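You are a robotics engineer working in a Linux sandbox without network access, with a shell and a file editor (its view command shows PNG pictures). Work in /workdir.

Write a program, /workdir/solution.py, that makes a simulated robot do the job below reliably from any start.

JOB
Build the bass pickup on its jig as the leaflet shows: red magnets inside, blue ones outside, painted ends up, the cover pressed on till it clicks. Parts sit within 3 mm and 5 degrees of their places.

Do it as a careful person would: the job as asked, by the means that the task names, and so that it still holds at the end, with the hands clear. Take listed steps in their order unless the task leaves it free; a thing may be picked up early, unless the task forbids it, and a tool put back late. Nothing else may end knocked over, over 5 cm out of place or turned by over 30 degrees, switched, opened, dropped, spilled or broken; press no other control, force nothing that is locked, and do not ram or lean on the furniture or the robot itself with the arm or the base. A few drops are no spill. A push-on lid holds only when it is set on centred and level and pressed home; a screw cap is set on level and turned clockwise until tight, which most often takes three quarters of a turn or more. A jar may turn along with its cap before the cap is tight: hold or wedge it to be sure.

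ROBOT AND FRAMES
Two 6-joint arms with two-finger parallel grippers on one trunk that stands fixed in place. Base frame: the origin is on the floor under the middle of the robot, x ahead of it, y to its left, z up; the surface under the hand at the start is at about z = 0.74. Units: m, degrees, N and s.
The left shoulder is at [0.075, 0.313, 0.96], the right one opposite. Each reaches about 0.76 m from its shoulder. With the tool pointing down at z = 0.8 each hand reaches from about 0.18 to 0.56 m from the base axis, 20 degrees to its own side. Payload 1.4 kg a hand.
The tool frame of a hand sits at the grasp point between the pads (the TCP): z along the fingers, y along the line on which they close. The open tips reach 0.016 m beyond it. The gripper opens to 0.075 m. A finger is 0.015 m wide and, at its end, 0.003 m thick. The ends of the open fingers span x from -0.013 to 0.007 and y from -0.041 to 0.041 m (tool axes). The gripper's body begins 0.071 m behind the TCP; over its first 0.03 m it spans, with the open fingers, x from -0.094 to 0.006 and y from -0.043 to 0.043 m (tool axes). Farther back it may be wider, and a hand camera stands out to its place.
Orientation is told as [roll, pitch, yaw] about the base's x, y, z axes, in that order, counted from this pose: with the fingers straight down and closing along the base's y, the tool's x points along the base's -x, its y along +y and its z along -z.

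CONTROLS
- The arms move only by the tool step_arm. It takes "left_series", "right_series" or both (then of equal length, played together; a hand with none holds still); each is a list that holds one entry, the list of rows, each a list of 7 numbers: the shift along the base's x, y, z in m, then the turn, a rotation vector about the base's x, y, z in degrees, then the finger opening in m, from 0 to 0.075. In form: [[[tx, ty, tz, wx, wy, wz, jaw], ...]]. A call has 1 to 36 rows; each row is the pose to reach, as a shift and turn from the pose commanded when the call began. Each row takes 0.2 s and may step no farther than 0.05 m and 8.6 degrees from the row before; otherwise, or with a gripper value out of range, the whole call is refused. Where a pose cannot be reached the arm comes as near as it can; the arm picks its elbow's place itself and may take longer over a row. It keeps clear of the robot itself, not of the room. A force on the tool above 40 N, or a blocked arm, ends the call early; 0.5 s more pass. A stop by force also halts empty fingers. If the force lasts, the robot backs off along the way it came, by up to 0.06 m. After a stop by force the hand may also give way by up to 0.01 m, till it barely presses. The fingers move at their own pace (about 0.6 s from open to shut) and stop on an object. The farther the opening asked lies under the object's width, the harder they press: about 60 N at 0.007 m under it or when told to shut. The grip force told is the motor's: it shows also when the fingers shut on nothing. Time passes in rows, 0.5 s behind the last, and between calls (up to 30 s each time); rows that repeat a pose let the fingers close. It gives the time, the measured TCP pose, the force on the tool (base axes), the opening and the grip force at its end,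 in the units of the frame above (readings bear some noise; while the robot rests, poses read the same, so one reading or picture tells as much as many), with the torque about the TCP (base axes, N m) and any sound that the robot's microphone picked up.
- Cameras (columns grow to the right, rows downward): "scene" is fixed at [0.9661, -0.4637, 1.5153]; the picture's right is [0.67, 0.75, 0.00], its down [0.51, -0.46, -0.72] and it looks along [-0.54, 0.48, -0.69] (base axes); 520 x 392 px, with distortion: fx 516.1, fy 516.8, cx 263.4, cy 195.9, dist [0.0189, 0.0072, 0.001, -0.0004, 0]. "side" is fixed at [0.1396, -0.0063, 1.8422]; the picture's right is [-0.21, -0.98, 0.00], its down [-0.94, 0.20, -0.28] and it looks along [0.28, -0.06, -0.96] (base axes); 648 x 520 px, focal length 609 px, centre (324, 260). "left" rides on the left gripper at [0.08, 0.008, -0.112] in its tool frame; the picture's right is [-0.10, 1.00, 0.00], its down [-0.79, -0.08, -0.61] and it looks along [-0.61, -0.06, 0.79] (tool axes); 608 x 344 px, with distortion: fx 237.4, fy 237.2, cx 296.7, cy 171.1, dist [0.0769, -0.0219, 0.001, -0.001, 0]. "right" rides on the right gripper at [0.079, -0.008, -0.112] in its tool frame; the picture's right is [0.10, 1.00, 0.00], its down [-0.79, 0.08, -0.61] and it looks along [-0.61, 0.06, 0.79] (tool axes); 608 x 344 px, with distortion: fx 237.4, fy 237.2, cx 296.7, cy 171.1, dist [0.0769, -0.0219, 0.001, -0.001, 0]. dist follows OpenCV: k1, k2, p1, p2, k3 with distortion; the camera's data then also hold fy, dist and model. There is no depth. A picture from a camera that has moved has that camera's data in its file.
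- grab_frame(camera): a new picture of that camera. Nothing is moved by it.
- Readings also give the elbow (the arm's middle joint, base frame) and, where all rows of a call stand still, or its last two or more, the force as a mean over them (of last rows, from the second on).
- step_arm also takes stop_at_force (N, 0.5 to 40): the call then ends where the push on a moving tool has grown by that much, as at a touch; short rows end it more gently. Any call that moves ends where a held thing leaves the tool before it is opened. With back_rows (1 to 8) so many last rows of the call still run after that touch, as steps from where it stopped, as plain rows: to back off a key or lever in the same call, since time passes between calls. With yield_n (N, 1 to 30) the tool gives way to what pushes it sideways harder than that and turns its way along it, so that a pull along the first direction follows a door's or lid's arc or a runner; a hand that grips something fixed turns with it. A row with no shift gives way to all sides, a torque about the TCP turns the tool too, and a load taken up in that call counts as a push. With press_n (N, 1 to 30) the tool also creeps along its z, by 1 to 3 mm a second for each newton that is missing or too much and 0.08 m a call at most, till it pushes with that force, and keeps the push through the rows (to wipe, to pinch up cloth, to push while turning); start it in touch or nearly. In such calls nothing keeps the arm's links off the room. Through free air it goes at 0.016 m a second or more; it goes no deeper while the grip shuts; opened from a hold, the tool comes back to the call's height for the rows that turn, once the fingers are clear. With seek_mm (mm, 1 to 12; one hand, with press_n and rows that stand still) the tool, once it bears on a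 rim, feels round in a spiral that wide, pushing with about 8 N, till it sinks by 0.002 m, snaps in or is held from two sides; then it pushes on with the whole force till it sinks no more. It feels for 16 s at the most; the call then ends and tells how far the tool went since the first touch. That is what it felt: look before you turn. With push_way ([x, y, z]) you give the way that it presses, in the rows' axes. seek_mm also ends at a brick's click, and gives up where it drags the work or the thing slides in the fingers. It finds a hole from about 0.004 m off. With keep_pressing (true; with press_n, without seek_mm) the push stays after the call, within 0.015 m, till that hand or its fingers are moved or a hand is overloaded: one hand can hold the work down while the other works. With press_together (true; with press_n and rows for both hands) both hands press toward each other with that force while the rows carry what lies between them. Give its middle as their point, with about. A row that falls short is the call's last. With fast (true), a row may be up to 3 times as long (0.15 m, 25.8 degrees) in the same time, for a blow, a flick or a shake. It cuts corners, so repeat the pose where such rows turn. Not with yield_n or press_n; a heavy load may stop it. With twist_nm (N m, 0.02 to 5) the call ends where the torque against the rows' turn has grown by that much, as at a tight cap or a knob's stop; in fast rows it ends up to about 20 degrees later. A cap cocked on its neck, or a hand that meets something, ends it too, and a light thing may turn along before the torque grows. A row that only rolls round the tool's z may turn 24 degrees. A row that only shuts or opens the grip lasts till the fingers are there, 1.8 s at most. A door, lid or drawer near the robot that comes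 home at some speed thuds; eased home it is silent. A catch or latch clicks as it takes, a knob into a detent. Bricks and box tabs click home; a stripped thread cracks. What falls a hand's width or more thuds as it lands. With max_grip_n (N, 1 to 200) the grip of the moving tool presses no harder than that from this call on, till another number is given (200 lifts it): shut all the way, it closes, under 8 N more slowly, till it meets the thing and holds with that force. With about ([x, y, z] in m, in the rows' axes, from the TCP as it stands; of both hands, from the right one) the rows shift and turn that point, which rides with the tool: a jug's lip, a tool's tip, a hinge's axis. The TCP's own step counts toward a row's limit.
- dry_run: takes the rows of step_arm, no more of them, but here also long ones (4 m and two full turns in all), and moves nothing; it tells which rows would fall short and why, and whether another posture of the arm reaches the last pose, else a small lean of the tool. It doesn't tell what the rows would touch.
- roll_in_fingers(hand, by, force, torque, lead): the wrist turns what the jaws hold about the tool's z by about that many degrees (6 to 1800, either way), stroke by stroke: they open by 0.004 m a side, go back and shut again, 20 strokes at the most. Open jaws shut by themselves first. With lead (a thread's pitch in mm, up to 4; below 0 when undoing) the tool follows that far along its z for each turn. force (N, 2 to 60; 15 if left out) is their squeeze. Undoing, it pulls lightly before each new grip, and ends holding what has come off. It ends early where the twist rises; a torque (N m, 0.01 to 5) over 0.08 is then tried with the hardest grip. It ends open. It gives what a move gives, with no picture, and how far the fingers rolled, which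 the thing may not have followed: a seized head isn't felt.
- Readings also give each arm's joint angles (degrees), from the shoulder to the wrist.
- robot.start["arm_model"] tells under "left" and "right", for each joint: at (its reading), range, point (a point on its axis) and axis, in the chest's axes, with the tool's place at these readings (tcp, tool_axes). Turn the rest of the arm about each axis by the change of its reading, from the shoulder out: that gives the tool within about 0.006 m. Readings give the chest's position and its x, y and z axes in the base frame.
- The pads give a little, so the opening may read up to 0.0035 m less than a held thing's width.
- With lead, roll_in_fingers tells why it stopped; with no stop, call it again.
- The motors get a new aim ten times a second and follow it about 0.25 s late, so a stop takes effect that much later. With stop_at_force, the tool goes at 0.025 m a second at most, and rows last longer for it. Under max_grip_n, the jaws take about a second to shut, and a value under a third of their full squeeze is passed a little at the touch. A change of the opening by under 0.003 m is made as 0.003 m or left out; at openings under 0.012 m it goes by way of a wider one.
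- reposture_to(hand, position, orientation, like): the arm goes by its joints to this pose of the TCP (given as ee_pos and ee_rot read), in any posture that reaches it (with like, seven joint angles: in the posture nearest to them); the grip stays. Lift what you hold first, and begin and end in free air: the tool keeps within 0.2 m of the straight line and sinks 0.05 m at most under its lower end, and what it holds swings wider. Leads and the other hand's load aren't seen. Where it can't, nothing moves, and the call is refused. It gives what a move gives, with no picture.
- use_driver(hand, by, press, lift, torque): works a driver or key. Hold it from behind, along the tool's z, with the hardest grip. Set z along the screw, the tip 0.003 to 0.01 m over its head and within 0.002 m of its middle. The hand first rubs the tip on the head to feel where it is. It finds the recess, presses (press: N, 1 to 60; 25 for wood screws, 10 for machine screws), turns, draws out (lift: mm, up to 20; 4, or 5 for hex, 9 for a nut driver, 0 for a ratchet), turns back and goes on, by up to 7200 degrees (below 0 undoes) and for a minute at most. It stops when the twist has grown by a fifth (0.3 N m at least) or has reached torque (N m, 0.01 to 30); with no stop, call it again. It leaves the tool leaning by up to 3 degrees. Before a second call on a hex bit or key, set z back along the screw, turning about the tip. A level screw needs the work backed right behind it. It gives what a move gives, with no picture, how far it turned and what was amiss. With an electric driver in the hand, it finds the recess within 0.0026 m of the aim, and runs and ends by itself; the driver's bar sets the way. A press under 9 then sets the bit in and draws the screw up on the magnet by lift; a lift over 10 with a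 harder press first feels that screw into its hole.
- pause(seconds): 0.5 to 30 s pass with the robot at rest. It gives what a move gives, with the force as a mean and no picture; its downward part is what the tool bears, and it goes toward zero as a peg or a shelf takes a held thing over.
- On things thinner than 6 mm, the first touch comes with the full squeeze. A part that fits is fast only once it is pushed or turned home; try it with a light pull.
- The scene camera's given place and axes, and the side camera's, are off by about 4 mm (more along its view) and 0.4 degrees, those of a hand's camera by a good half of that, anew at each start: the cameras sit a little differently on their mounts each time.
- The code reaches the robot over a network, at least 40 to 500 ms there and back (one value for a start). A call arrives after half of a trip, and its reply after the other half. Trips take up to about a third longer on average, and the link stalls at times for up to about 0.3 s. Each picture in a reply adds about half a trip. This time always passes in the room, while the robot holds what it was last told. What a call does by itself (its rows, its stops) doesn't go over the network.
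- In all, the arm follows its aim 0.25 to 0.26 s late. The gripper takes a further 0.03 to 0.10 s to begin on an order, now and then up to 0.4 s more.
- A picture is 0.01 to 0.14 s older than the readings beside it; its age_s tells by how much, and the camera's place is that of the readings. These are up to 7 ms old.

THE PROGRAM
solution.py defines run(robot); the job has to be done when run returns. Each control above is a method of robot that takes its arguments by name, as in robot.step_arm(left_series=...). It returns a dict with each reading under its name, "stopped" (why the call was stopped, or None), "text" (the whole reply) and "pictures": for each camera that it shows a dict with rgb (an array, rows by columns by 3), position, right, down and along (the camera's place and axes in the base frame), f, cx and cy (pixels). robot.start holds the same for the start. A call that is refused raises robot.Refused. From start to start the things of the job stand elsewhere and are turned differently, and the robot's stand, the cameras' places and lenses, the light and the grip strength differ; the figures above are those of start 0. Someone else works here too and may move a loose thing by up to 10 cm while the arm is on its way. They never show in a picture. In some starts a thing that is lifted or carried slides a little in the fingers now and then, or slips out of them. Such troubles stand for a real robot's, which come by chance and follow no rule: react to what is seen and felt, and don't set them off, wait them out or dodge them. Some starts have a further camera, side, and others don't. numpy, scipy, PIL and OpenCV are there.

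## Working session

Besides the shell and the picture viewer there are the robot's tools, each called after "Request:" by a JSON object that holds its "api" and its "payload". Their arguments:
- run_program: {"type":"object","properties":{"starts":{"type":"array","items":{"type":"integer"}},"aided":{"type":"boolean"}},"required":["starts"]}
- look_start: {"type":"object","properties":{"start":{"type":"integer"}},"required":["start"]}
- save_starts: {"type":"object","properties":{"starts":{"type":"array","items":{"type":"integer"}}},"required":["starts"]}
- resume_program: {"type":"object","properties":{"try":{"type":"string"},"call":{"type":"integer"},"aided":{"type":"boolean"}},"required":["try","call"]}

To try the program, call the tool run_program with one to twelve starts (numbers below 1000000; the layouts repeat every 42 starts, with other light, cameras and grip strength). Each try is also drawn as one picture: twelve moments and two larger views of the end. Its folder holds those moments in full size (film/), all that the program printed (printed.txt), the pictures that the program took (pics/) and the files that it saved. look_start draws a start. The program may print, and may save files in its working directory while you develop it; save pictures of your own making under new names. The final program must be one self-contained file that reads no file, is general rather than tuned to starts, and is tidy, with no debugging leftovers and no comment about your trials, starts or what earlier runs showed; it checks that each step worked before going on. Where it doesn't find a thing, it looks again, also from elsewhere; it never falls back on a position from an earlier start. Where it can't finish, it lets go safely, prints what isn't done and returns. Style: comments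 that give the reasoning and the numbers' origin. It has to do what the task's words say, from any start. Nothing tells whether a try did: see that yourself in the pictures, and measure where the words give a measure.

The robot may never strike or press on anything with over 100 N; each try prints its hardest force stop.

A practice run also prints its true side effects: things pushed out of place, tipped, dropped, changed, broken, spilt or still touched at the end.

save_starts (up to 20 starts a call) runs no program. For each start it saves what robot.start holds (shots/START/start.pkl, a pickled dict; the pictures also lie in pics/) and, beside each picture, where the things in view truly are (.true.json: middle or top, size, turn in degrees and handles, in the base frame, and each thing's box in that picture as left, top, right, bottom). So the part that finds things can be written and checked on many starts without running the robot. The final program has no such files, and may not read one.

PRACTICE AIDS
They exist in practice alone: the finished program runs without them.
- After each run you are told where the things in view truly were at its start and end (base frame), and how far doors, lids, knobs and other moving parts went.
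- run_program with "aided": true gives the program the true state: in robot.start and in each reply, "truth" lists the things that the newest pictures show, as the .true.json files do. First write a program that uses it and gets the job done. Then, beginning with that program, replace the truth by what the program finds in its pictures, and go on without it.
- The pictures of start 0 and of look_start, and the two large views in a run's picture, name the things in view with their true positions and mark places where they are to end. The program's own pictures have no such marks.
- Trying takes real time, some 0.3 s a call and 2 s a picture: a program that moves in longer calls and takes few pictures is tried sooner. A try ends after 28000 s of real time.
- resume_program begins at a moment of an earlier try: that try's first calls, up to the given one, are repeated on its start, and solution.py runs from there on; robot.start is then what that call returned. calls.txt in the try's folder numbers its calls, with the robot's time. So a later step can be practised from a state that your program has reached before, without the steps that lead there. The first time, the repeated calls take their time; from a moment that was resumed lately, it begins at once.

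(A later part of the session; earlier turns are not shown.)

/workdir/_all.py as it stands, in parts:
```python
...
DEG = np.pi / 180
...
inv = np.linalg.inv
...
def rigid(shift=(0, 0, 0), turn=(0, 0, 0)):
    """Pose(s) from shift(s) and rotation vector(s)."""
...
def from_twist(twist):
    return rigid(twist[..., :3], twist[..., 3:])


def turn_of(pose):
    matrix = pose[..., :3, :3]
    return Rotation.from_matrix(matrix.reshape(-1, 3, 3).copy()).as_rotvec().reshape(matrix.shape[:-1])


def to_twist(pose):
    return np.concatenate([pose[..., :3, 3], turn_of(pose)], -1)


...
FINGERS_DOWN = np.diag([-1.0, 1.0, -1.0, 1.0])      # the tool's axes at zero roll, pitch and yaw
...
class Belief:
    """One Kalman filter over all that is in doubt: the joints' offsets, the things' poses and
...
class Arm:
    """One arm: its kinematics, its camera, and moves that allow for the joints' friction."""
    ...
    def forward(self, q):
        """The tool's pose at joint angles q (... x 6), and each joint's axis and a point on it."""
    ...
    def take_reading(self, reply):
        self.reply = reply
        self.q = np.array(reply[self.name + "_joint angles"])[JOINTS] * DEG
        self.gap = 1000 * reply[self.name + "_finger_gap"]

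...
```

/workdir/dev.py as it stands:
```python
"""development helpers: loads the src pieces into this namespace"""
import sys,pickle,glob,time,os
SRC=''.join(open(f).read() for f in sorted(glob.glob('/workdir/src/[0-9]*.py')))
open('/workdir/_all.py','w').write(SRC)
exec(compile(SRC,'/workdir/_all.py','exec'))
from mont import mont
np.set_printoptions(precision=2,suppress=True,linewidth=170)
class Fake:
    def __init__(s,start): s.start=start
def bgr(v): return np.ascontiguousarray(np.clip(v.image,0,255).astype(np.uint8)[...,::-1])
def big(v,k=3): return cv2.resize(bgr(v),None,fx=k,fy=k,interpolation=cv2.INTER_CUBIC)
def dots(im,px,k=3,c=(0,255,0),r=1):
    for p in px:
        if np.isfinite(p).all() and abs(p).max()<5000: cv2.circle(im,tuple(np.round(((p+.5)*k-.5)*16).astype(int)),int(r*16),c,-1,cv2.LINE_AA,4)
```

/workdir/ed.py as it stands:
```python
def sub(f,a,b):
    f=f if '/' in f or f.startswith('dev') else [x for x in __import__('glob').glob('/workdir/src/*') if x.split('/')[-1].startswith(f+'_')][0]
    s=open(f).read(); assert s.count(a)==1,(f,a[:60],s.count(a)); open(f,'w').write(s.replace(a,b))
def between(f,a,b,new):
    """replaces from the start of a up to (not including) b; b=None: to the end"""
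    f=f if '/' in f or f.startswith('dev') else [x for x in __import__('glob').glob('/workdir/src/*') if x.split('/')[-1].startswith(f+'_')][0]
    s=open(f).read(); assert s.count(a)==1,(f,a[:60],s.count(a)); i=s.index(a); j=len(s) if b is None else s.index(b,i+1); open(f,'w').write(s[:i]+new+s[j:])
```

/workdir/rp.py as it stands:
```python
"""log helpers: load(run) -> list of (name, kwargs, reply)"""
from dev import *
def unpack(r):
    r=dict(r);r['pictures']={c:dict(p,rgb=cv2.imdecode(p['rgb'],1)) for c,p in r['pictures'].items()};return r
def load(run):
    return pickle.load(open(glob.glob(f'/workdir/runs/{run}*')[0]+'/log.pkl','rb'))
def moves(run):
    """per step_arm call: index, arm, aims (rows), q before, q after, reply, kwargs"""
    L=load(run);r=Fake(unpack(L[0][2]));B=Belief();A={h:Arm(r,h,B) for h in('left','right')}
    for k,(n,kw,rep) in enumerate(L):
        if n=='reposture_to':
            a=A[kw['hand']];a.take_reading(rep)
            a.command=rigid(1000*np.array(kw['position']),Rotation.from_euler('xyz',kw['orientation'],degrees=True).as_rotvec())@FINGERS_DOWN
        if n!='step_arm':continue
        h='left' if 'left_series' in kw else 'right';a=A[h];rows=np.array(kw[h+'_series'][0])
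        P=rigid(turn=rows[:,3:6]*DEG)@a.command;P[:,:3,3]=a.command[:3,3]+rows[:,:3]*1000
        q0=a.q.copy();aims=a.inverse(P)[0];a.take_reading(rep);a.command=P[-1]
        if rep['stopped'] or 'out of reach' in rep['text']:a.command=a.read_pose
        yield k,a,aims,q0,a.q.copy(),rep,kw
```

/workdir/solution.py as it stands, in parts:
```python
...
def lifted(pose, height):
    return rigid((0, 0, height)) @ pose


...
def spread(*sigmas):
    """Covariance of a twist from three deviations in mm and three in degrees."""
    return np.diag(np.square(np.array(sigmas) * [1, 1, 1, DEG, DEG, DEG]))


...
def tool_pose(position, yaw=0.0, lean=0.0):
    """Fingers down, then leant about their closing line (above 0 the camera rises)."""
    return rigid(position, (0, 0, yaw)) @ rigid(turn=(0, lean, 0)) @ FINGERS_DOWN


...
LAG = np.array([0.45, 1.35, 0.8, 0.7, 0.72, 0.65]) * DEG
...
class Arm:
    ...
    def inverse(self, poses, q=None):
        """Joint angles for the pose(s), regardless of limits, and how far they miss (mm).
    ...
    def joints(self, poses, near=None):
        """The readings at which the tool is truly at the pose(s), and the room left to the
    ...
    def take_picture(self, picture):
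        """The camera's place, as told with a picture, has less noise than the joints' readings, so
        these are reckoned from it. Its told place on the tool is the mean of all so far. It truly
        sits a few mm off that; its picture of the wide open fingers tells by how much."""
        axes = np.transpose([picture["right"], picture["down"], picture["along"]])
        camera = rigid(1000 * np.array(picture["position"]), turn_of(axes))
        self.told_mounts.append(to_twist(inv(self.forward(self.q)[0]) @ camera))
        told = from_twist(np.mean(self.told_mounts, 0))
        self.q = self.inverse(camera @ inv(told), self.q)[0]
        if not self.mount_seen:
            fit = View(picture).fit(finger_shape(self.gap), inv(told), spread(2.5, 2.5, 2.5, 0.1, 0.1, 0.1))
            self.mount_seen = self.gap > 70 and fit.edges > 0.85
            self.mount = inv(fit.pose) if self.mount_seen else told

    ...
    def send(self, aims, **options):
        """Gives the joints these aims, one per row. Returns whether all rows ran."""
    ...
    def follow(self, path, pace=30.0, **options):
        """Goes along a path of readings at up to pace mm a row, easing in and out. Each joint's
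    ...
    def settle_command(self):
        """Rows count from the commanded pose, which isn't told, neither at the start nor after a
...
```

```bash
cd /workdir && cat > t19.py <<'EOF'
from rp import *
L=load(sys.argv[1]);r=Fake(unpack(L[0][2]));B=Belief();a=Arm(r,'right',B);D=[]
for k,(n,kw,rep) in enumerate(L):
    if n=='step_arm' and 'right_series' in kw:last=rep
    if n=='grab_frame' and 'right' in rep['pictures']:
        a.take_reading(last);p=rep['pictures']['right'];C=np.eye(4);C[:3,:3]=np.transpose([p['right'],p['down'],p['along']]);C[:3,3]=1000*p['position']
        E=rigid(1000*np.array(last['right_ee_pos']),Rotation.from_euler('xyz',last['right_ee_rot'],degrees=True).as_rotvec())@FINGERS_DOWN
        D.append((k,a.forward(a.q)[0],E,C,a.q/DEG))
M=from_twist(np.mean([to_twist(inv(F)@C) for k,F,E,C,q in D],0));print(to_twist(M),p['position'].tolist(),p['right'].tolist())
for k,F,E,C,q in D[::3]:
    T=C@inv(M);print(k,q.round().astype(int),'ee-fk',(E-F)[:3,3].round(1),(turn_of(E@inv(F))/DEG).round(2),'cam-fk',(T-F)[:3,3].round(1),(turn_of(T@inv(F))/DEG).round(2))
EOF
python3 t19.py 017 | cut -c1-170
```

```text
[  79.21   -7.63 -111.31   -0.53   -0.48    1.42] [0.287, -0.3041, 0.828] [-0.1065, 0.993, -0.0517]
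11 [28 41 70 69 89 28] ee-fk [-0.1  0.2 -0.2] [-0.02 -0.    0.01] cam-fk [-0.2  0.5 -0.1] [-0.04 -0.   -0.03]
55 [ -8  40  83  51  63 -83] ee-fk [-0.4 -0.   0.1] [ 0.02  0.06 -0.08] cam-fk [-0.4  0.  -0.2] [-0.02  0.02 -0.01]
62 [ -8  44  86  45  64 -82] ee-fk [-0.5  0.1 -0.4] [0.07 0.07 0.01] cam-fk [-0.5 -0.  -0.2] [ 0.03  0.04 -0.  ]
68 [ 30  62  51  51  68 -60] ee-fk [ 0.2 -0.   0.1] [-0.01  0.01 -0.03] cam-fk [ 0.3 -0.  -0.2] [ 0.01 -0.03 -0.08]
76 [ 29  62  51  54  68 -60] ee-fk [-0.   0.5  0.4] [ 0.01 -0.07  0.07] cam-fk [0.1 0.7 0. ] [ 0.03 -0.05  0.05]
81 [ 30  64  51  65  97 -76] ee-fk [0.1 0.7 0.6] [ 0.1  -0.09  0.08] cam-fk [-0.2  1.  -0.7] [-0.04  0.06  0.04]
89 [25 64 40 73 86 99] ee-fk [0.  0.4 0. ] [-0.02 -0.04  0.08] cam-fk [-0.4  1.1  0.2] [-0.06 -0.08  0.03]
95 [22 64 49 63 76 96] ee-fk [-0.5  0.4 -0.4] [-0.    0.02  0.09] cam-fk [-1.   0.6 -0.3] [-0.15  0.08  0.08]
102 [25 65 39 72 85 99] ee-fk [-0.1 -0.3 -0.1] [-0.04  0.03 -0.02] cam-fk [-0.4  0.4 -0.2] [-0.08  0.04 -0.08]
108 [27 41 97 21 98 24] ee-fk [ 0.1 -0.   0.1] [ 0.01 -0.07  0.03] cam-fk [-0.7  0.9  0.2] [-0.01 -0.07 -0.02]
115 [ 33  76  20  73  79 -57] ee-fk [ 0.1 -0.2  0.1] [-0.02 -0.   -0.02] cam-fk [ 0.   0.1 -0.1] [-0.04  0.03 -0.03]
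121 [ 33  76  19  72  79 -57] ee-fk [-0.5  0.8 -0.4] [-0.04  0.06  0.11] cam-fk [-2.4 -0.7 -0.8] [-0.29  0.47  0.05]
127 [ 34  77  19  72  80 -57] ee-fk [-0.6  0.4 -0.4] [-0.06  0.11  0.01] cam-fk [-0.3  0.5 -0.2] [-0.04  0.06 -0.02]
134 [ 31  62  49  77 107 -58] ee-fk [ 0.1  0.1 -0.2] [-0.03  0.05  0.01] cam-fk [ 0.1  0.5 -0.2] [-0.03  0.03  0.04]
141 [ 31  64  54  71 107 -59] ee-fk [ 0.2  0.  -0.1] [ 0.01 -0.02 -0.06] cam-fk [0.2 0.7 0.1] [-0.02 -0.01 -0.06]
147 [  45   64   51   58  108 -108] ee-fk [-0.2  0.2 -0.5] [-0.04  0.04  0.02] cam-fk [-0.1  0.6 -0.3] [-0.09  0.04 -0.03]
153 [  45   64   50   58  108 -108] ee-fk [-0.2  0.6  0.3] [-0.01 -0.1   0.06] cam-fk [-0.   1.1  0.5] [-0.03 -0.06 -0.01]
159 [  41   70   36   69   97 -110] ee-fk [0.2 0.6 0.5] [-0.01 -0.05  0.02] cam-fk [-0.   0.8  0.6] [-0.   -0.05 -0.  ]
168 [  0  18 133  -2  90  -1] ee-fk [-0.2  0.3 -0.2] [-0.08  0.1  -0.05] cam-fk [-0.9  0.5 -0.2] [-0.11 -0.02  0.04]
176 [  1  22 136  -9  90   0] ee-fk [0.2 0.2 0. ] [0.01 0.01 0.08] cam-fk [-0.6  0.5 -0. ] [-0.04 -0.08  0.03]
```

```bash
cd /workdir && python3 - <<'EOF'
from ed import *
sub('3','''        self.told_mounts.append(to_twist(inv(self.forward(self.q)[0]) @ camera))
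        told = from_twist(np.mean(self.told_mounts, 0))
        self.q = self.inverse(camera @ inv(told), self.q)[0]
''','''        tool = self.forward(self.q)[0]
        self.told_mounts.append(to_twist(inv(tool) @ camera))
        told = from_twist(np.mean(self.told_mounts, 0))
        rates, doubt = self.rates(tool, self.q), spread(0.4, 0.4, 0.4, 0.03, 0.03, 0.03) / (0.15 * DEG) ** 2
        self.q = self.q + rates.T @ np.linalg.solve(rates @ rates.T + doubt, to_twist(inv(tool) @ camera @ inv(told)))
''')
sub('3','''        """The camera's place, as told with a picture, has less noise than the joints' readings, so
        these are reckoned from it. Its told place on the tool is the mean of all so far. It truly
        sits a few mm off that; its picture of the wide open fingers tells by how much."""''',
'''        """The camera's place, as told with a picture, shows whether a joint has slipped since the
        last reading. Its told place on the tool is the mean of all so far. It truly sits a few mm
        off that; its picture of the wide open fingers tells by how much."""''')
EOF
cat src/1*.py src/2*.py src/3*.py > solution.py; cat >> solution.py <<'EOF'

def run(robot):
    np.set_printoptions(precision=2,suppress=True,linewidth=170,floatmode='fixed',sign=' ')
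    a=Arm(robot,'right',Belief());a.settle_command();rng=np.random.default_rng(0)
    for P in (tool_pose((510,-20,850),90*DEG,-20*DEG),tool_pose((430,-290,850),0,-20*DEG)):
        q0=a.joints(P)[0];a.follow(np.linspace(a.q,q0,20));print('posture',q0/DEG)
        for name,shares in (('1',[1]),('2',[.5,1]),('3',[.33,.67,1]),('5',np.linspace(.2,1,5)),('ease',[.25,.55,.8,.93,.98,1]),('slow',[.2,.4,.6,.75,.85,.91,.95,.98,1])):
            E=[];X=[]
            for k in range(6):
                q1=a.joints(lifted(P,rng.uniform(16,26)))[0];a.follow([q1],12)
                way=np.sign(q0-a.q)*[0,1,1,1,0,0];s=a.q.copy()
                a.send([s+(q0-s)*f+way*LAG for f in list(shares)+[1,1]])
                E.append((a.aim-a.q)/DEG);X.append((a.forward(a.q)[0]-P)[:3,3])
            print(name,'lag',np.mean(E,0)[1:4],'sd',np.std(E,0)[1:4],'xyz',np.mean(X,0),np.std(X,0))
EOF
```

```text
(no output)
```

Request:
{"api": "run_program", "payload": {"starts": [3,7], "aided": true}}

```text
start 3: the program ran to its end; ended at 319 s after 147 calls; force stops 0; side effects: none; picture: runs/018_start3/film.png
truly, at the start (base frame, m): brass baseplate middle [0.573, 0.288, 0.764], turned 25.0 degrees; copper coil middle [0.547, -0.307, 0.757], turned -23.0 degrees; short magnet middle [0.54, -0.193, 0.756], turned -90.0 degrees; tall magnet middle [0.476, -0.125, 0.753], turned 99.0 degrees; tall magnet middle [0.515, -0.122, 0.753], turned 28.0 degrees; short magnet middle [0.475, -0.22, 0.752], turned -173.0 degrees; top plate middle [0.566, 0.198, 0.759], turned 3.0 degrees; pickup cover middle [0.521, 0.141, 0.76], turned -4.0 degrees; yellow patch plug middle [0.56, -0.386, 0.747], turned 2.0 degrees; red patch plug middle [0.56, 0.385, 0.747], turned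 -178.0 degrees; yellow patch lead middle [0.58, -0.509, 0.743]; red patch lead middle [0.581, 0.509, 0.743]; yellow patch plug middle [0.6, -0.386, 0.747], turned 2.0 degrees; red patch plug middle [0.6, 0.385, 0.747], turned -178.0 degrees
truly, at the end (base frame, m): brass baseplate middle [0.573, 0.288, 0.764], turned 25.0 degrees; copper coil middle [0.547, -0.307, 0.757], turned -23.0 degrees; short magnet middle [0.54, -0.193, 0.756], turned -90.0 degrees; tall magnet middle [0.476, -0.125, 0.753], turned 99.0 degrees; tall magnet middle [0.515, -0.122, 0.753], turned 28.0 degrees; short magnet middle [0.475, -0.22, 0.752], turned -173.0 degrees; top plate middle [0.566, 0.198, 0.759], turned 3.0 degrees; pickup cover middle [0.521, 0.141, 0.76], turned -4.0 degrees; magnet board middle [0.57, -0.215, 0.746], turned -90.0 degrees; yellow patch plug middle [0.56, -0.386, 0.747], turned 2.0 degrees; yellow patch plug middle [0.6, -0.386, 0.747], turned 2.0 degrees; blue patch plug middle [0.64, -0.386, 0.747], turned 2.0 degrees; yellow patch lead middle [0.58, -0.509, 0.743]; blue patch plug middle [0.68, -0.386, 0.747], turned 2.0 degrees; purple patch plug middle [0.72, -0.386, 0.747], turned 2.0 degrees; blue patch lead middle [0.66, -0.509, 0.743]
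truly, parts that move: middle fret slides from 0 (shut) to 2 (open) mm: 0 at the start, 0 to 0 on the way, 0 at the end
posture [ 30.44  63.86  35.88  69.82  72.84 -58.01]
1 lag [-1.69  0.65 -0.92] sd [ 0.57  1.09  0.59] xyz [-1.85 -1.26 -3.84] [ 0.89  0.67  1.32]
2 lag [-1.69  0.52 -0.78] sd [ 0.57  1.14  0.66] xyz [-1.65 -1.50 -4.44] [ 0.62  0.30  0.92]
3 lag [-1.79  0.78 -0.87] sd [ 0.45  0.92  0.47] xyz [-1.44 -0.85 -4.08] [ 0.92  0.63  0.64]
5 lag [-2.24  1.53 -1.32] sd [ 0.62  1.13  0.56] xyz [-1.31 -0.77 -4.69] [ 0.90  0.60  0.47]
ease lag [-2.06  1.25 -1.10] sd [ 0.18  0.22  0.11] xyz [-1.09 -0.76 -4.33] [ 0.51  0.39  0.72]
slow lag [-1.78  0.63 -0.77] sd [ 0.23  0.48  0.22] xyz [-1.43 -1.13 -4.63] [ 0.71  0.19  0.56]
posture [   1.61   19.20  112.59   28.22   90.54    1.49]
1 lag [ 0.90  0.49 -0.97] sd [ 0.29  0.31  0.13] xyz [-4.00  0.32 -4.32] [ 1.20  0.94  0.93]
2 lag [ 0.89  0.50 -0.90] sd [ 0.17  0.37  0.41] xyz [-3.63 -0.19 -4.30] [ 0.74  0.56  1.56]
3 lag [ 1.00  0.64 -0.83] sd [ 0.15  0.28  0.22] xyz [-2.27 -0.15 -2.95] [ 0.80  0.47  0.72]
5 lag [ 0.95  0.82 -0.97] sd [ 0.16  0.22  0.18] xyz [-1.77 -0.26 -2.51] [ 0.56  0.29  0.48]
ease lag [ 1.02  0.74 -0.92] sd [ 0.05  0.14  0.16] xyz [-1.96 -0.10 -2.45] [ 0.66  0.55  0.48]
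slow lag [ 1.00  0.84 -1.02] sd [ 0.10  0.15  0.22] xyz [-1.79  0.15 -2.16] [ 0.34  0.22  0.25]

start 7: the program ran to its end; ended at 296 s after 147 calls; force stops 0; side effects: none; picture: runs/018_start7/film.png
truly, at the start (base frame, m): brass baseplate middle [0.527, 0.341, 0.76], turned 6.0 degrees; copper coil middle [0.433, -0.11, 0.759], turned 16.0 degrees; short magnet middle [0.381, -0.169, 0.752], turned 75.0 degrees; tall magnet middle [0.385, -0.244, 0.753], turned 44.0 degrees; tall magnet middle [0.38, -0.062, 0.753], turned -8.0 degrees; short magnet middle [0.436, -0.259, 0.752], turned 150.0 degrees; top plate middle [0.454, 0.262, 0.759], turned -11.0 degrees; pickup cover middle [0.44, 0.193, 0.76], turned -11.0 degrees; plate board middle [0.448, 0.266, 0.748], turned -101.0 degrees; magnet board middle [0.47, -0.165, 0.746], turned -90.0 degrees; pickup jig middle [0.47, 0.05, 0.753], turned -90.0 degrees; red patch plug middle [0.46, 0.435, 0.747], turned -178.0 degrees; red patch plug middle [0.5, 0.435, 0.747], turned -178.0 degrees; pickup leaflet middle [0.629, 0.004, 0.883], turned -90.0 degrees; green patch plug middle [0.54, 0.435, 0.747], turned -178.0 degrees; yellow patch plug middle [0.46, -0.336, 0.747], turned 2.0 degrees
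truly, at the end (base frame, m): brass baseplate middle [0.527, 0.341, 0.76], turned 6.0 degrees; copper coil middle [0.433, -0.11, 0.759], turned 16.0 degrees; short magnet middle [0.381, -0.169, 0.752], turned 75.0 degrees; tall magnet middle [0.385, -0.244, 0.753], turned 44.0 degrees; tall magnet middle [0.38, -0.062, 0.753], turned -8.0 degrees; short magnet middle [0.436, -0.259, 0.752], turned 150.0 degrees; top plate middle [0.454, 0.262, 0.759], turned -11.0 degrees; pickup cover middle [0.44, 0.193, 0.76], turned -11.0 degrees; yellow patch plug middle [0.46, -0.336, 0.747], turned 2.0 degrees; yellow patch plug middle [0.5, -0.336, 0.747], turned 2.0 degrees; blue patch plug middle [0.54, -0.336, 0.747], turned 2.0 degrees; magnet board middle [0.47, -0.165, 0.746], turned -90.0 degrees; blue patch plug middle [0.58, -0.336, 0.747], turned 2.0 degrees; yellow patch lead middle [0.48, -0.459, 0.743]; purple patch plug middle [0.62, -0.336, 0.747], turned 2.0 degrees; plate board middle [0.448, 0.266, 0.748], turned -101.0 degrees
truly, parts that move: middle fret slides from 0 (shut) to 2 (open) mm: 0 at the start, 0 to 0 on the way, 0 at the end
posture [ 30.45  63.92  35.76  69.88  72.85 -57.99]
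1 lag [-1.31 -1.27 -0.77] sd [ 0.23  0.96  0.29] xyz [-7.37 -4.49 -9.36] [ 2.63  1.35  3.91]
2 lag [-1.58 -0.59 -0.91] sd [ 0.17  0.88  0.51] xyz [-5.92 -3.59 -8.55] [ 2.29  1.62  3.46]
3 lag [-1.56 -0.37 -0.74] sd [ 0.07  0.98  0.39] xyz [-4.62 -2.65 -7.37] [ 2.60  1.32  4.20]
5 lag [-1.46  0.48 -0.69] sd [ 0.09  0.54  0.34] xyz [-1.28 -0.69 -2.49] [ 0.59  0.39  1.64]
ease lag [-1.31 -0.25 -0.56] sd [ 0.16  1.20  0.63] xyz [-3.04 -1.85 -4.56] [ 2.42  1.31  4.43]
slow lag [-1.24  0.90 -0.84] sd [ 0.12  0.62  0.46] xyz [-0.00 -0.05  1.35] [ 0.54  0.44  1.77]
posture [   1.62   19.20  112.59   28.22   90.54    1.51]
1 lag [ 0.85  0.48 -0.83] sd [ 0.08  0.22  0.13] xyz [-3.56  0.17 -4.60] [ 0.98  0.23  0.73]
2 lag [ 0.83  0.59 -0.94] sd [ 0.11  0.14  0.11] xyz [-3.35  0.13 -4.25] [ 0.75  0.32  0.40]
3 lag [ 1.07  0.78 -0.94] sd [ 0.11  0.11  0.07] xyz [-1.72 -0.29 -2.00] [ 0.29  0.36  0.21]
5 lag [ 1.07  0.73 -0.94] sd [ 0.09  0.11  0.14] xyz [-2.04 -0.19 -2.23] [ 0.41  0.30  0.25]
ease lag [ 1.08  0.69 -0.81] sd [ 0.12  0.18  0.17] xyz [-1.65 -0.25 -2.19] [ 0.40  0.30  0.55]
slow lag [ 0.98  0.88 -1.01] sd [ 0.14  0.13  0.12] xyz [-1.54 -0.14 -2.10] [ 0.34  0.31  0.55]
```

```bash
cd /workdir && ls && wc -l src/* devwrap.py && cat build.sh
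```

```text
__pycache__
_all.py
ba.py
ba1.pkl
ba2.pkl
ba2.py
build.sh
cal.py
col.pkl
crop.py
dev.py
devwrap.py
ed.py
err.pkl
exp_common.py
fc.py
g.py
kin0.py
mont.py
o1
o2
pics
reg.pkl
replay.py
rp.py
runs
shots
sol_015.py
solution.py
src
start0
t1.py
t10.py
t11.py
t12.py
t13.py
t14.py
t15.py
t16.py
t17.py
t18.py
t19.py
t2.py
t20.py
t21.py
t22.py
t3.py
t4.py
t5.py
t6.py
t7.py
t8.py
t9.py
tab.py
v
vis0.py
  252 src/1_base.py
  275 src/2_view.py
   61 src/2b_belief.py
  245 src/3_arm.py
  194 src/4_world.py
  123 src/5_plan.py
  271 src/6_job.py
  100 devwrap.py
 1521 total
#!/bin/bash
# build.sh [final]: concatenates the pieces into solution.py (with the logging wrapper unless final)
cd /workdir
if [ "$1" = final ]; then cat src/[0-9]*.py | grep -v '^ *note(' > solution.py; else cat src/[0-9]*.py devwrap.py > solution.py; fi
python3 -m py_compile solution.py && wc -l solution.py
```

```bash
cd /workdir && cat src/1_base.py
```

```text
"""Builds the bass pickup on its jig: baseplate, coil, magnets, top plate, cover.

The holes leave about 0.3 mm of play and their lead-ins catch about 1 mm, while the arms'
readings are off by degrees and their joints stick and slip. So every part is measured by its
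edges in a hand camera, and a held part is steered onto its seat as both are seen in one picture.

Lengths are in mm and angles in radians; they are converted only where the robot is called.
Poses are 4x4 matrices. A "twist" is a small move (shift, turn) in the moved thing's own axes.
"""
import cv2
import numpy as np
from scipy.ndimage import gaussian_filter1d
from scipy.spatial.transform import Rotation

DEG = np.pi / 180
TABLE = 740.0                       # height of the table top, from the task
UP = np.array([0.0, 0.0, 1.0])
inv = np.linalg.inv
norm = np.linalg.norm


class Trouble(Exception):
    """A step did not work out; the message says what was noticed."""


# ---------------------------------------------------------------- geometry

def rigid(shift=(0, 0, 0), turn=(0, 0, 0)):
    """Pose(s) from shift(s) and rotation vector(s)."""
    shift, turn = np.broadcast_arrays(np.asarray(shift, float), np.asarray(turn, float))
    poses = np.tile(np.eye(4), shift.shape[:-1] + (1, 1))
    poses[..., :3, :3] = Rotation.from_rotvec(turn.reshape(-1, 3).copy()).as_matrix().reshape(shift.shape + (3,))
    poses[..., :3, 3] = shift
    return poses


def from_twist(twist):
    return rigid(twist[..., :3], twist[..., 3:])


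def turn_of(pose):
    matrix = pose[..., :3, :3]
    return Rotation.from_matrix(matrix.reshape(-1, 3, 3).copy()).as_rotvec().reshape(matrix.shape[:-1])


def to_twist(pose):
    return np.concatenate([pose[..., :3, 3], turn_of(pose)], -1)


def apply(pose, points):
    """The points (n x 3) moved by one pose or by each of many."""
    return np.asarray(points, float) @ np.swapaxes(pose[..., :3, :3], -1, -2) + pose[..., None, :3, 3]


def point(pose, local):
    return pose[..., :3, :3] @ np.asarray(local, float) + pose[..., :3, 3]


def flat(x, y, z, yaw=0.0):
    return rigid((x, y, z), (0, 0, yaw))


def yaw_of(pose):
    return np.arctan2(pose[1, 0], pose[0, 0])


def tilt_of(pose):
    return np.arccos(np.clip(pose[..., 2, 2], -1, 1))


def lifted(pose, height):
    return rigid((0, 0, height)) @ pose


def carried(source, target):
    """The matrix that turns a twist of the source pose into that of a target fixed to it."""
    relative = inv(target) @ source
    turn = relative[:3, :3]
    return np.block([[turn, np.cross(relative[:3, 3], turn.T).T], [np.zeros((3, 3)), turn]])


def spread(*sigmas):
    """Covariance of a twist from three deviations in mm and three in degrees."""
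    return np.diag(np.square(np.array(sigmas) * [1, 1, 1, DEG, DEG, DEG]))


FINGERS_DOWN = np.diag([-1.0, 1.0, -1.0, 1.0])      # the tool's axes at zero roll, pitch and yaw


def tool_pose(position, yaw=0.0, lean=0.0):
    """Fingers down, then leant about their closing line (above 0 the camera rises)."""
    return rigid(position, (0, 0, yaw)) @ rigid(turn=(0, lean, 0)) @ FINGERS_DOWN


# ---------------------------------------------------------------- what things look like

class Shape:
    """A rigid thing as points on its edges. The origin is the middle of its underside, x runs
    along it and z is up. Each point has the edge's direction and the normals of the two faces
    that meet there, which tell from where the edge is seen. skin: points, with normals, that
    have the thing's colour; halo: points just outside its outline, which should not."""

    def __init__(self, size, colour, corner=0.0):
        self.size, self.colour, self.corner = np.array(size, float), colour, corner
        self.holes, self.posts = [], []
        self.edges, self.skin, self.halo = np.zeros((0, 17)), np.zeros((0, 6)), np.zeros((0, 6))

    def add_edge(self, points, along, face_a, face_b, crease=True, depth=0.0):
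        """crease: shows also where both faces are in sight. depth: height of the wall under
        (or, below 0, over) the edge, whose other rim blurs into it when seen from above."""
        columns = [np.broadcast_to(c, points.shape) for c in (points, along, face_a, face_b, -depth * UP)]
        extra = np.tile([float(crease), float(depth < 0)], (len(points), 1))
        self.edges = np.vstack([self.edges, np.hstack(columns + [extra])])

    def add_rim(self, points, normals, height, depth, crease, foot_shows):
        along = np.cross(UP, normals)
        self.add_edge(points + height * UP, along, UP, normals, crease, depth)
        if foot_shows:
            self.add_edge(points, along, -UP, normals, False, -depth)

    def corners(self, margin=0.0):
        half = self.size[:2] / 2 + margin
        return np.array([(a * half[0], b * half[1], z) for a in (-1, 1) for b in (-1, 1) for z in (0, self.size[2])])


def ring(count):
    angles = (np.arange(count) + 0.5) * 2 * np.pi / count
    return np.c_[np.cos(angles), np.sin(angles), np.zeros(count)]


def rectangle(length, width, corner, pitch):
    """Points round a rectangle with round corners, and the outward normal at each."""
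    inner = np.array([length / 2 - corner, width / 2 - corner, 0])
    normals = [ring(12)] if corner else []
    points = [np.sign(n) * inner + n * corner for n in normals]
    for axis in (0, 1):
        count = max(int(2 * inner[1 - axis] / pitch), min(7, int(inner[1 - axis])))
        run = np.outer((np.arange(count) + 0.5) / count * 2 - 1, np.eye(3)[1 - axis] * inner[1 - axis])
        for outward in (np.eye(3)[axis], -np.eye(3)[axis]):
            points.append(run + outward * (inner[axis] + corner))
            normals.append(np.tile(outward, (count, 1)))
    return np.vstack(points), np.vstack(normals)


def slab(size, corner, colour, holes=(), posts=(), shaded=True):
    """A plate with round corners, holes (x, y, radius) and posts on its top (x, y, length,
    width, height). shaded: its walls look unlike its top."""
    shape = Shape(size, colour, corner)
    shape.holes, shape.posts = holes, posts
    length, width, height = size
    points, normals = rectangle(length, width, corner, length / 36)
    shape.halo = np.vstack([np.c_[points + margin * normals + z * UP, way * normals][start::4]
                            for margin, start in ((3, 0), (9, 2)) for z, way in ((0, 1), (height, -1))])
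    shape.add_rim(points, normals, height, shaded * height, shaded, True)
    for x, y, radius in holes:
        outward = ring(14 if radius > 4 else 6)
        shape.add_rim(outward * radius + (x, y, 0), -outward, height, 0, shaded, not shaded)
    for x, y, long, wide, high in posts:
        if wide > 5:                # a pin is too thin for its two sides to be told apart
            points, normals = rectangle(long, wide, 0, 8)
            shape.add_rim(points + (x, y, 0), normals, height + high, 0, True, False)
    shape.skin = np.array([(x, y, height, *UP) for x in np.linspace(3 - length / 2, length / 2 - 3, 12)
                           for y in np.linspace(3 - width / 2, width / 2 - 3, 4)
                           if all(np.hypot(x - a, y - b) > radius + 1.5 for a, b, radius in holes)])
    return shape


def rod(length, colour, lying=False):
    """A magnet: 12 mm thick, its painted end 3.2 mm long with a 1.2 mm chamfer. Upright, the bare
    steel mirrors the table and gives no edges to trust; lying, it mirrors the ceiling and does."""
    shape = Shape((12, 12, length), colour, 6)
    out = ring(24)
    along, slope = np.cross(UP, out), (out + UP) / np.sqrt(2)
    shape.add_edge(out * 4.8 + length * UP, along, UP, slope, False)
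    shape.add_edge(out * 6 + (length - 1.2) * UP, along, slope, out, False)
    shape.add_edge(out * 6 + (length - 3.2) * UP, along, out, out)
    for height in [length - 2.2] + lying * list(np.linspace(2, length - 5, 6)):
        shape.add_edge(out * 6 + height * UP, UP, out + 0.13 * along, out - 0.13 * along, False)
    shape.skin = np.vstack([np.c_[out * 3 + length * UP, out * 0 + UP], np.c_[out * 6 + (length - 1.8) * UP, out]])
    shape.halo = np.vstack([np.c_[out * 8 + (length - 6) * UP, out], np.c_[out * 8 + length * UP, -out]])
    return shape


# Sizes are as measured on the parts; the leaflet gives the order and the colours.
BORES = (-29.25, -9.75, 9.75, 29.25)
JIG = slab((159.3, 88.6, 15), 0, "grey", posts=[(x, 0, 4, 4, 12) for x in (-58, 58)])
BASEPLATE = slab((130.2, 42.2, 5), 5.4, "brass", [(x, 0, 2.25) for x in (-58, 58)], [(x, 0, 3.5, 3.5, 10) for x in (-42, 42)])
COIL = slab((94.6, 29.25, 14), 7.6, "copper", [(x, 0, 6.15) for x in BORES] + [(x, 0, 1.95) for x in (-42, 42)])
TOP_PLATE = slab((96, 30, 4), 6.35, "black", [(x, 0, 6.5) for x in BORES], shaded=False)
COVER = slab((103, 37.1, 21), 5.3, "cream", [(x, 0, 6.75) for x in BORES])
UPRIGHT_MAGNET = {"blue": rod(23, "blue"), "red": rod(26, "red")}
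LYING_MAGNET = {"blue": rod(23, "blue", True), "red": rod(26, "red", True)}
PLATE_BOARD = slab((200, 149.5, 10), 6.3, "slate", posts=[(-33, y, 121.6, 7.7, 7) for y in (-19.5, 31.4)])
MAGNET_BOARD = slab((170, 135, 12), 6.7, "slate", [(x, -30, 6.6) for x in (-66, -22, 22, 66)])
MAGNET_HOLE_DEPTH = 7.0
WEIGHT = {"brass": 2.3, "copper": 1.4, "black": 0.15, "cream": 0.25, "red": 0.2, "blue": 0.2}     # N

# Colours as logarithms relative to the table's wood, which takes out each camera's cast and gain.
# The ranges are those measured on the parts, glare included. "Pink" is red + 0.65 blue: the
# wood's grain leaves it unchanged, so it tells pale brass and copper from the table.
COLOURS = {     # red/green, blue/green, pink, green
    "wood": ((-0.08, 0.13), (-0.16, 0.13), (-0.045, 0.06), (-0.8, 0.25)),
    "grey": ((-0.26, -0.08), (0.2, 0.46), (-0.02, 0.12), (-0.9, 0.6)),
    "paper": ((-0.26, -0.08), (0.16, 0.46), (-0.06, 0.12), (-0.6, 0.8)),
    "slate": ((-0.5, -0.24), (0.3, 0.6), (-0.15, 0.03), (-1.0, 0.2)),
    "brass": ((-0.17, 0.15), (-0.75, 0.19), (-0.45, -0.045), (-0.6, 0.7)),
    "copper": ((-0.1, 0.45), (-0.35, 0.26), (0.07, 0.33), (-0.7, 0.6)),
    "cream": ((-0.22, -0.09), (0.16, 0.33), (-0.05, 0.06), (0.12, 0.8)),
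    "black": ((-0.33, 0.0), (0.1, 0.55), (-0.1, 0.2), (-2.5, -0.6)),
    "red": ((0.25, 3.0), (0.05, 0.8), (0.45, 4.0), (-2.5, 0.2)),
    "blue": ((-2.0, -0.25), (0.64, 2.0), (-0.5, 0.5), (-2.0, 0.2)),
}
COLOUR_SOFTNESS = np.float32([0.03, 0.04, 0.02, 0.1])

# One finger in the tool's axes, measured from pictures of it, as cross-sections from the tip
# back: z, x of its back edge, x of its front (camera) edge, thickness.
FINGER = np.array([(16, -9, 6, 2.9), (5, -14, 6, 4.9), (-11.3, -26, 6, 7.85), (-23, -39, 6, 12.7),
                   (-38, -60, 6, 19), (-50, -95, 7, 23.5), (-66, -95, 7, 25)], float)
FINGERTIP = np.array([-1.5, 0.0, 16.0])     # middle of the line on which the fingers end


def finger_section(z, gap, side):
    """The corners of a finger's cross-section: inner back, inner front, outer front, outer back."""
    back, front, thick = (np.interp(-z, -FINGER[:, 0], column) for column in FINGER.T[1:])
    inner, outer = side * gap / 2, side * (gap / 2 + thick)
    return np.array([(back, inner, z), (front, inner, z), (front, outer, z), (back, outer, z)])


def finger_shape(gap):
    """The outline of the open fingers' ends as their own camera sees it. The inner line is that
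    of a rounded edge, so it has its own measured points."""
    shape = Shape((0, 0, 0), None)
    facing = np.array([1.0, 0, 0])
    for side in (-1, 1):
        inner = [(np.interp(z, (-18, 0, 3, 12), (-28.7, -17.3, -14.9, -6.7)), side * gap / 2, z) for z in range(10, -13, -2)]
        outer = [finger_section(z, gap, side)[2] for z in range(13, -30, -3)]
        end = [(5.9, side * (gap / 2 + y), 16) for y in np.linspace(1.2, 2, 5)]
        for line in map(np.array, (inner, outer, end)):
            shape.add_edge(line, np.gradient(line, axis=0), facing, -facing)
    return shape


def hand_spheres(gap):
    """Spheres (middle, radius) that fill the hand, in the tool's axes. The fingers are taken
    as they are; body and camera are larger than measured by a few mm, to keep that far off."""
    spheres = [(x, y, -82, 22) for x in (-77, -45, -12) for y in (-37, 0, 37)]
    spheres += [(45, 0, -110, 22), (97, 8, -113, 23), (97, -8, -113, 23), (-44, 0, -130, 40)]
    for z in (14.5, 10, 5, -1, -8, -17, -28, -40, -52):
        (back, inner, _), _, (front, outer, _), _ = finger_section(z, gap, 1)
        radius = (outer - inner) / 2
        spheres += [(x, side * (inner + radius), z, radius) for x in np.linspace(back + radius, front - radius, 4) for side in (-1, 1)]
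    return np.array(spheres)
```

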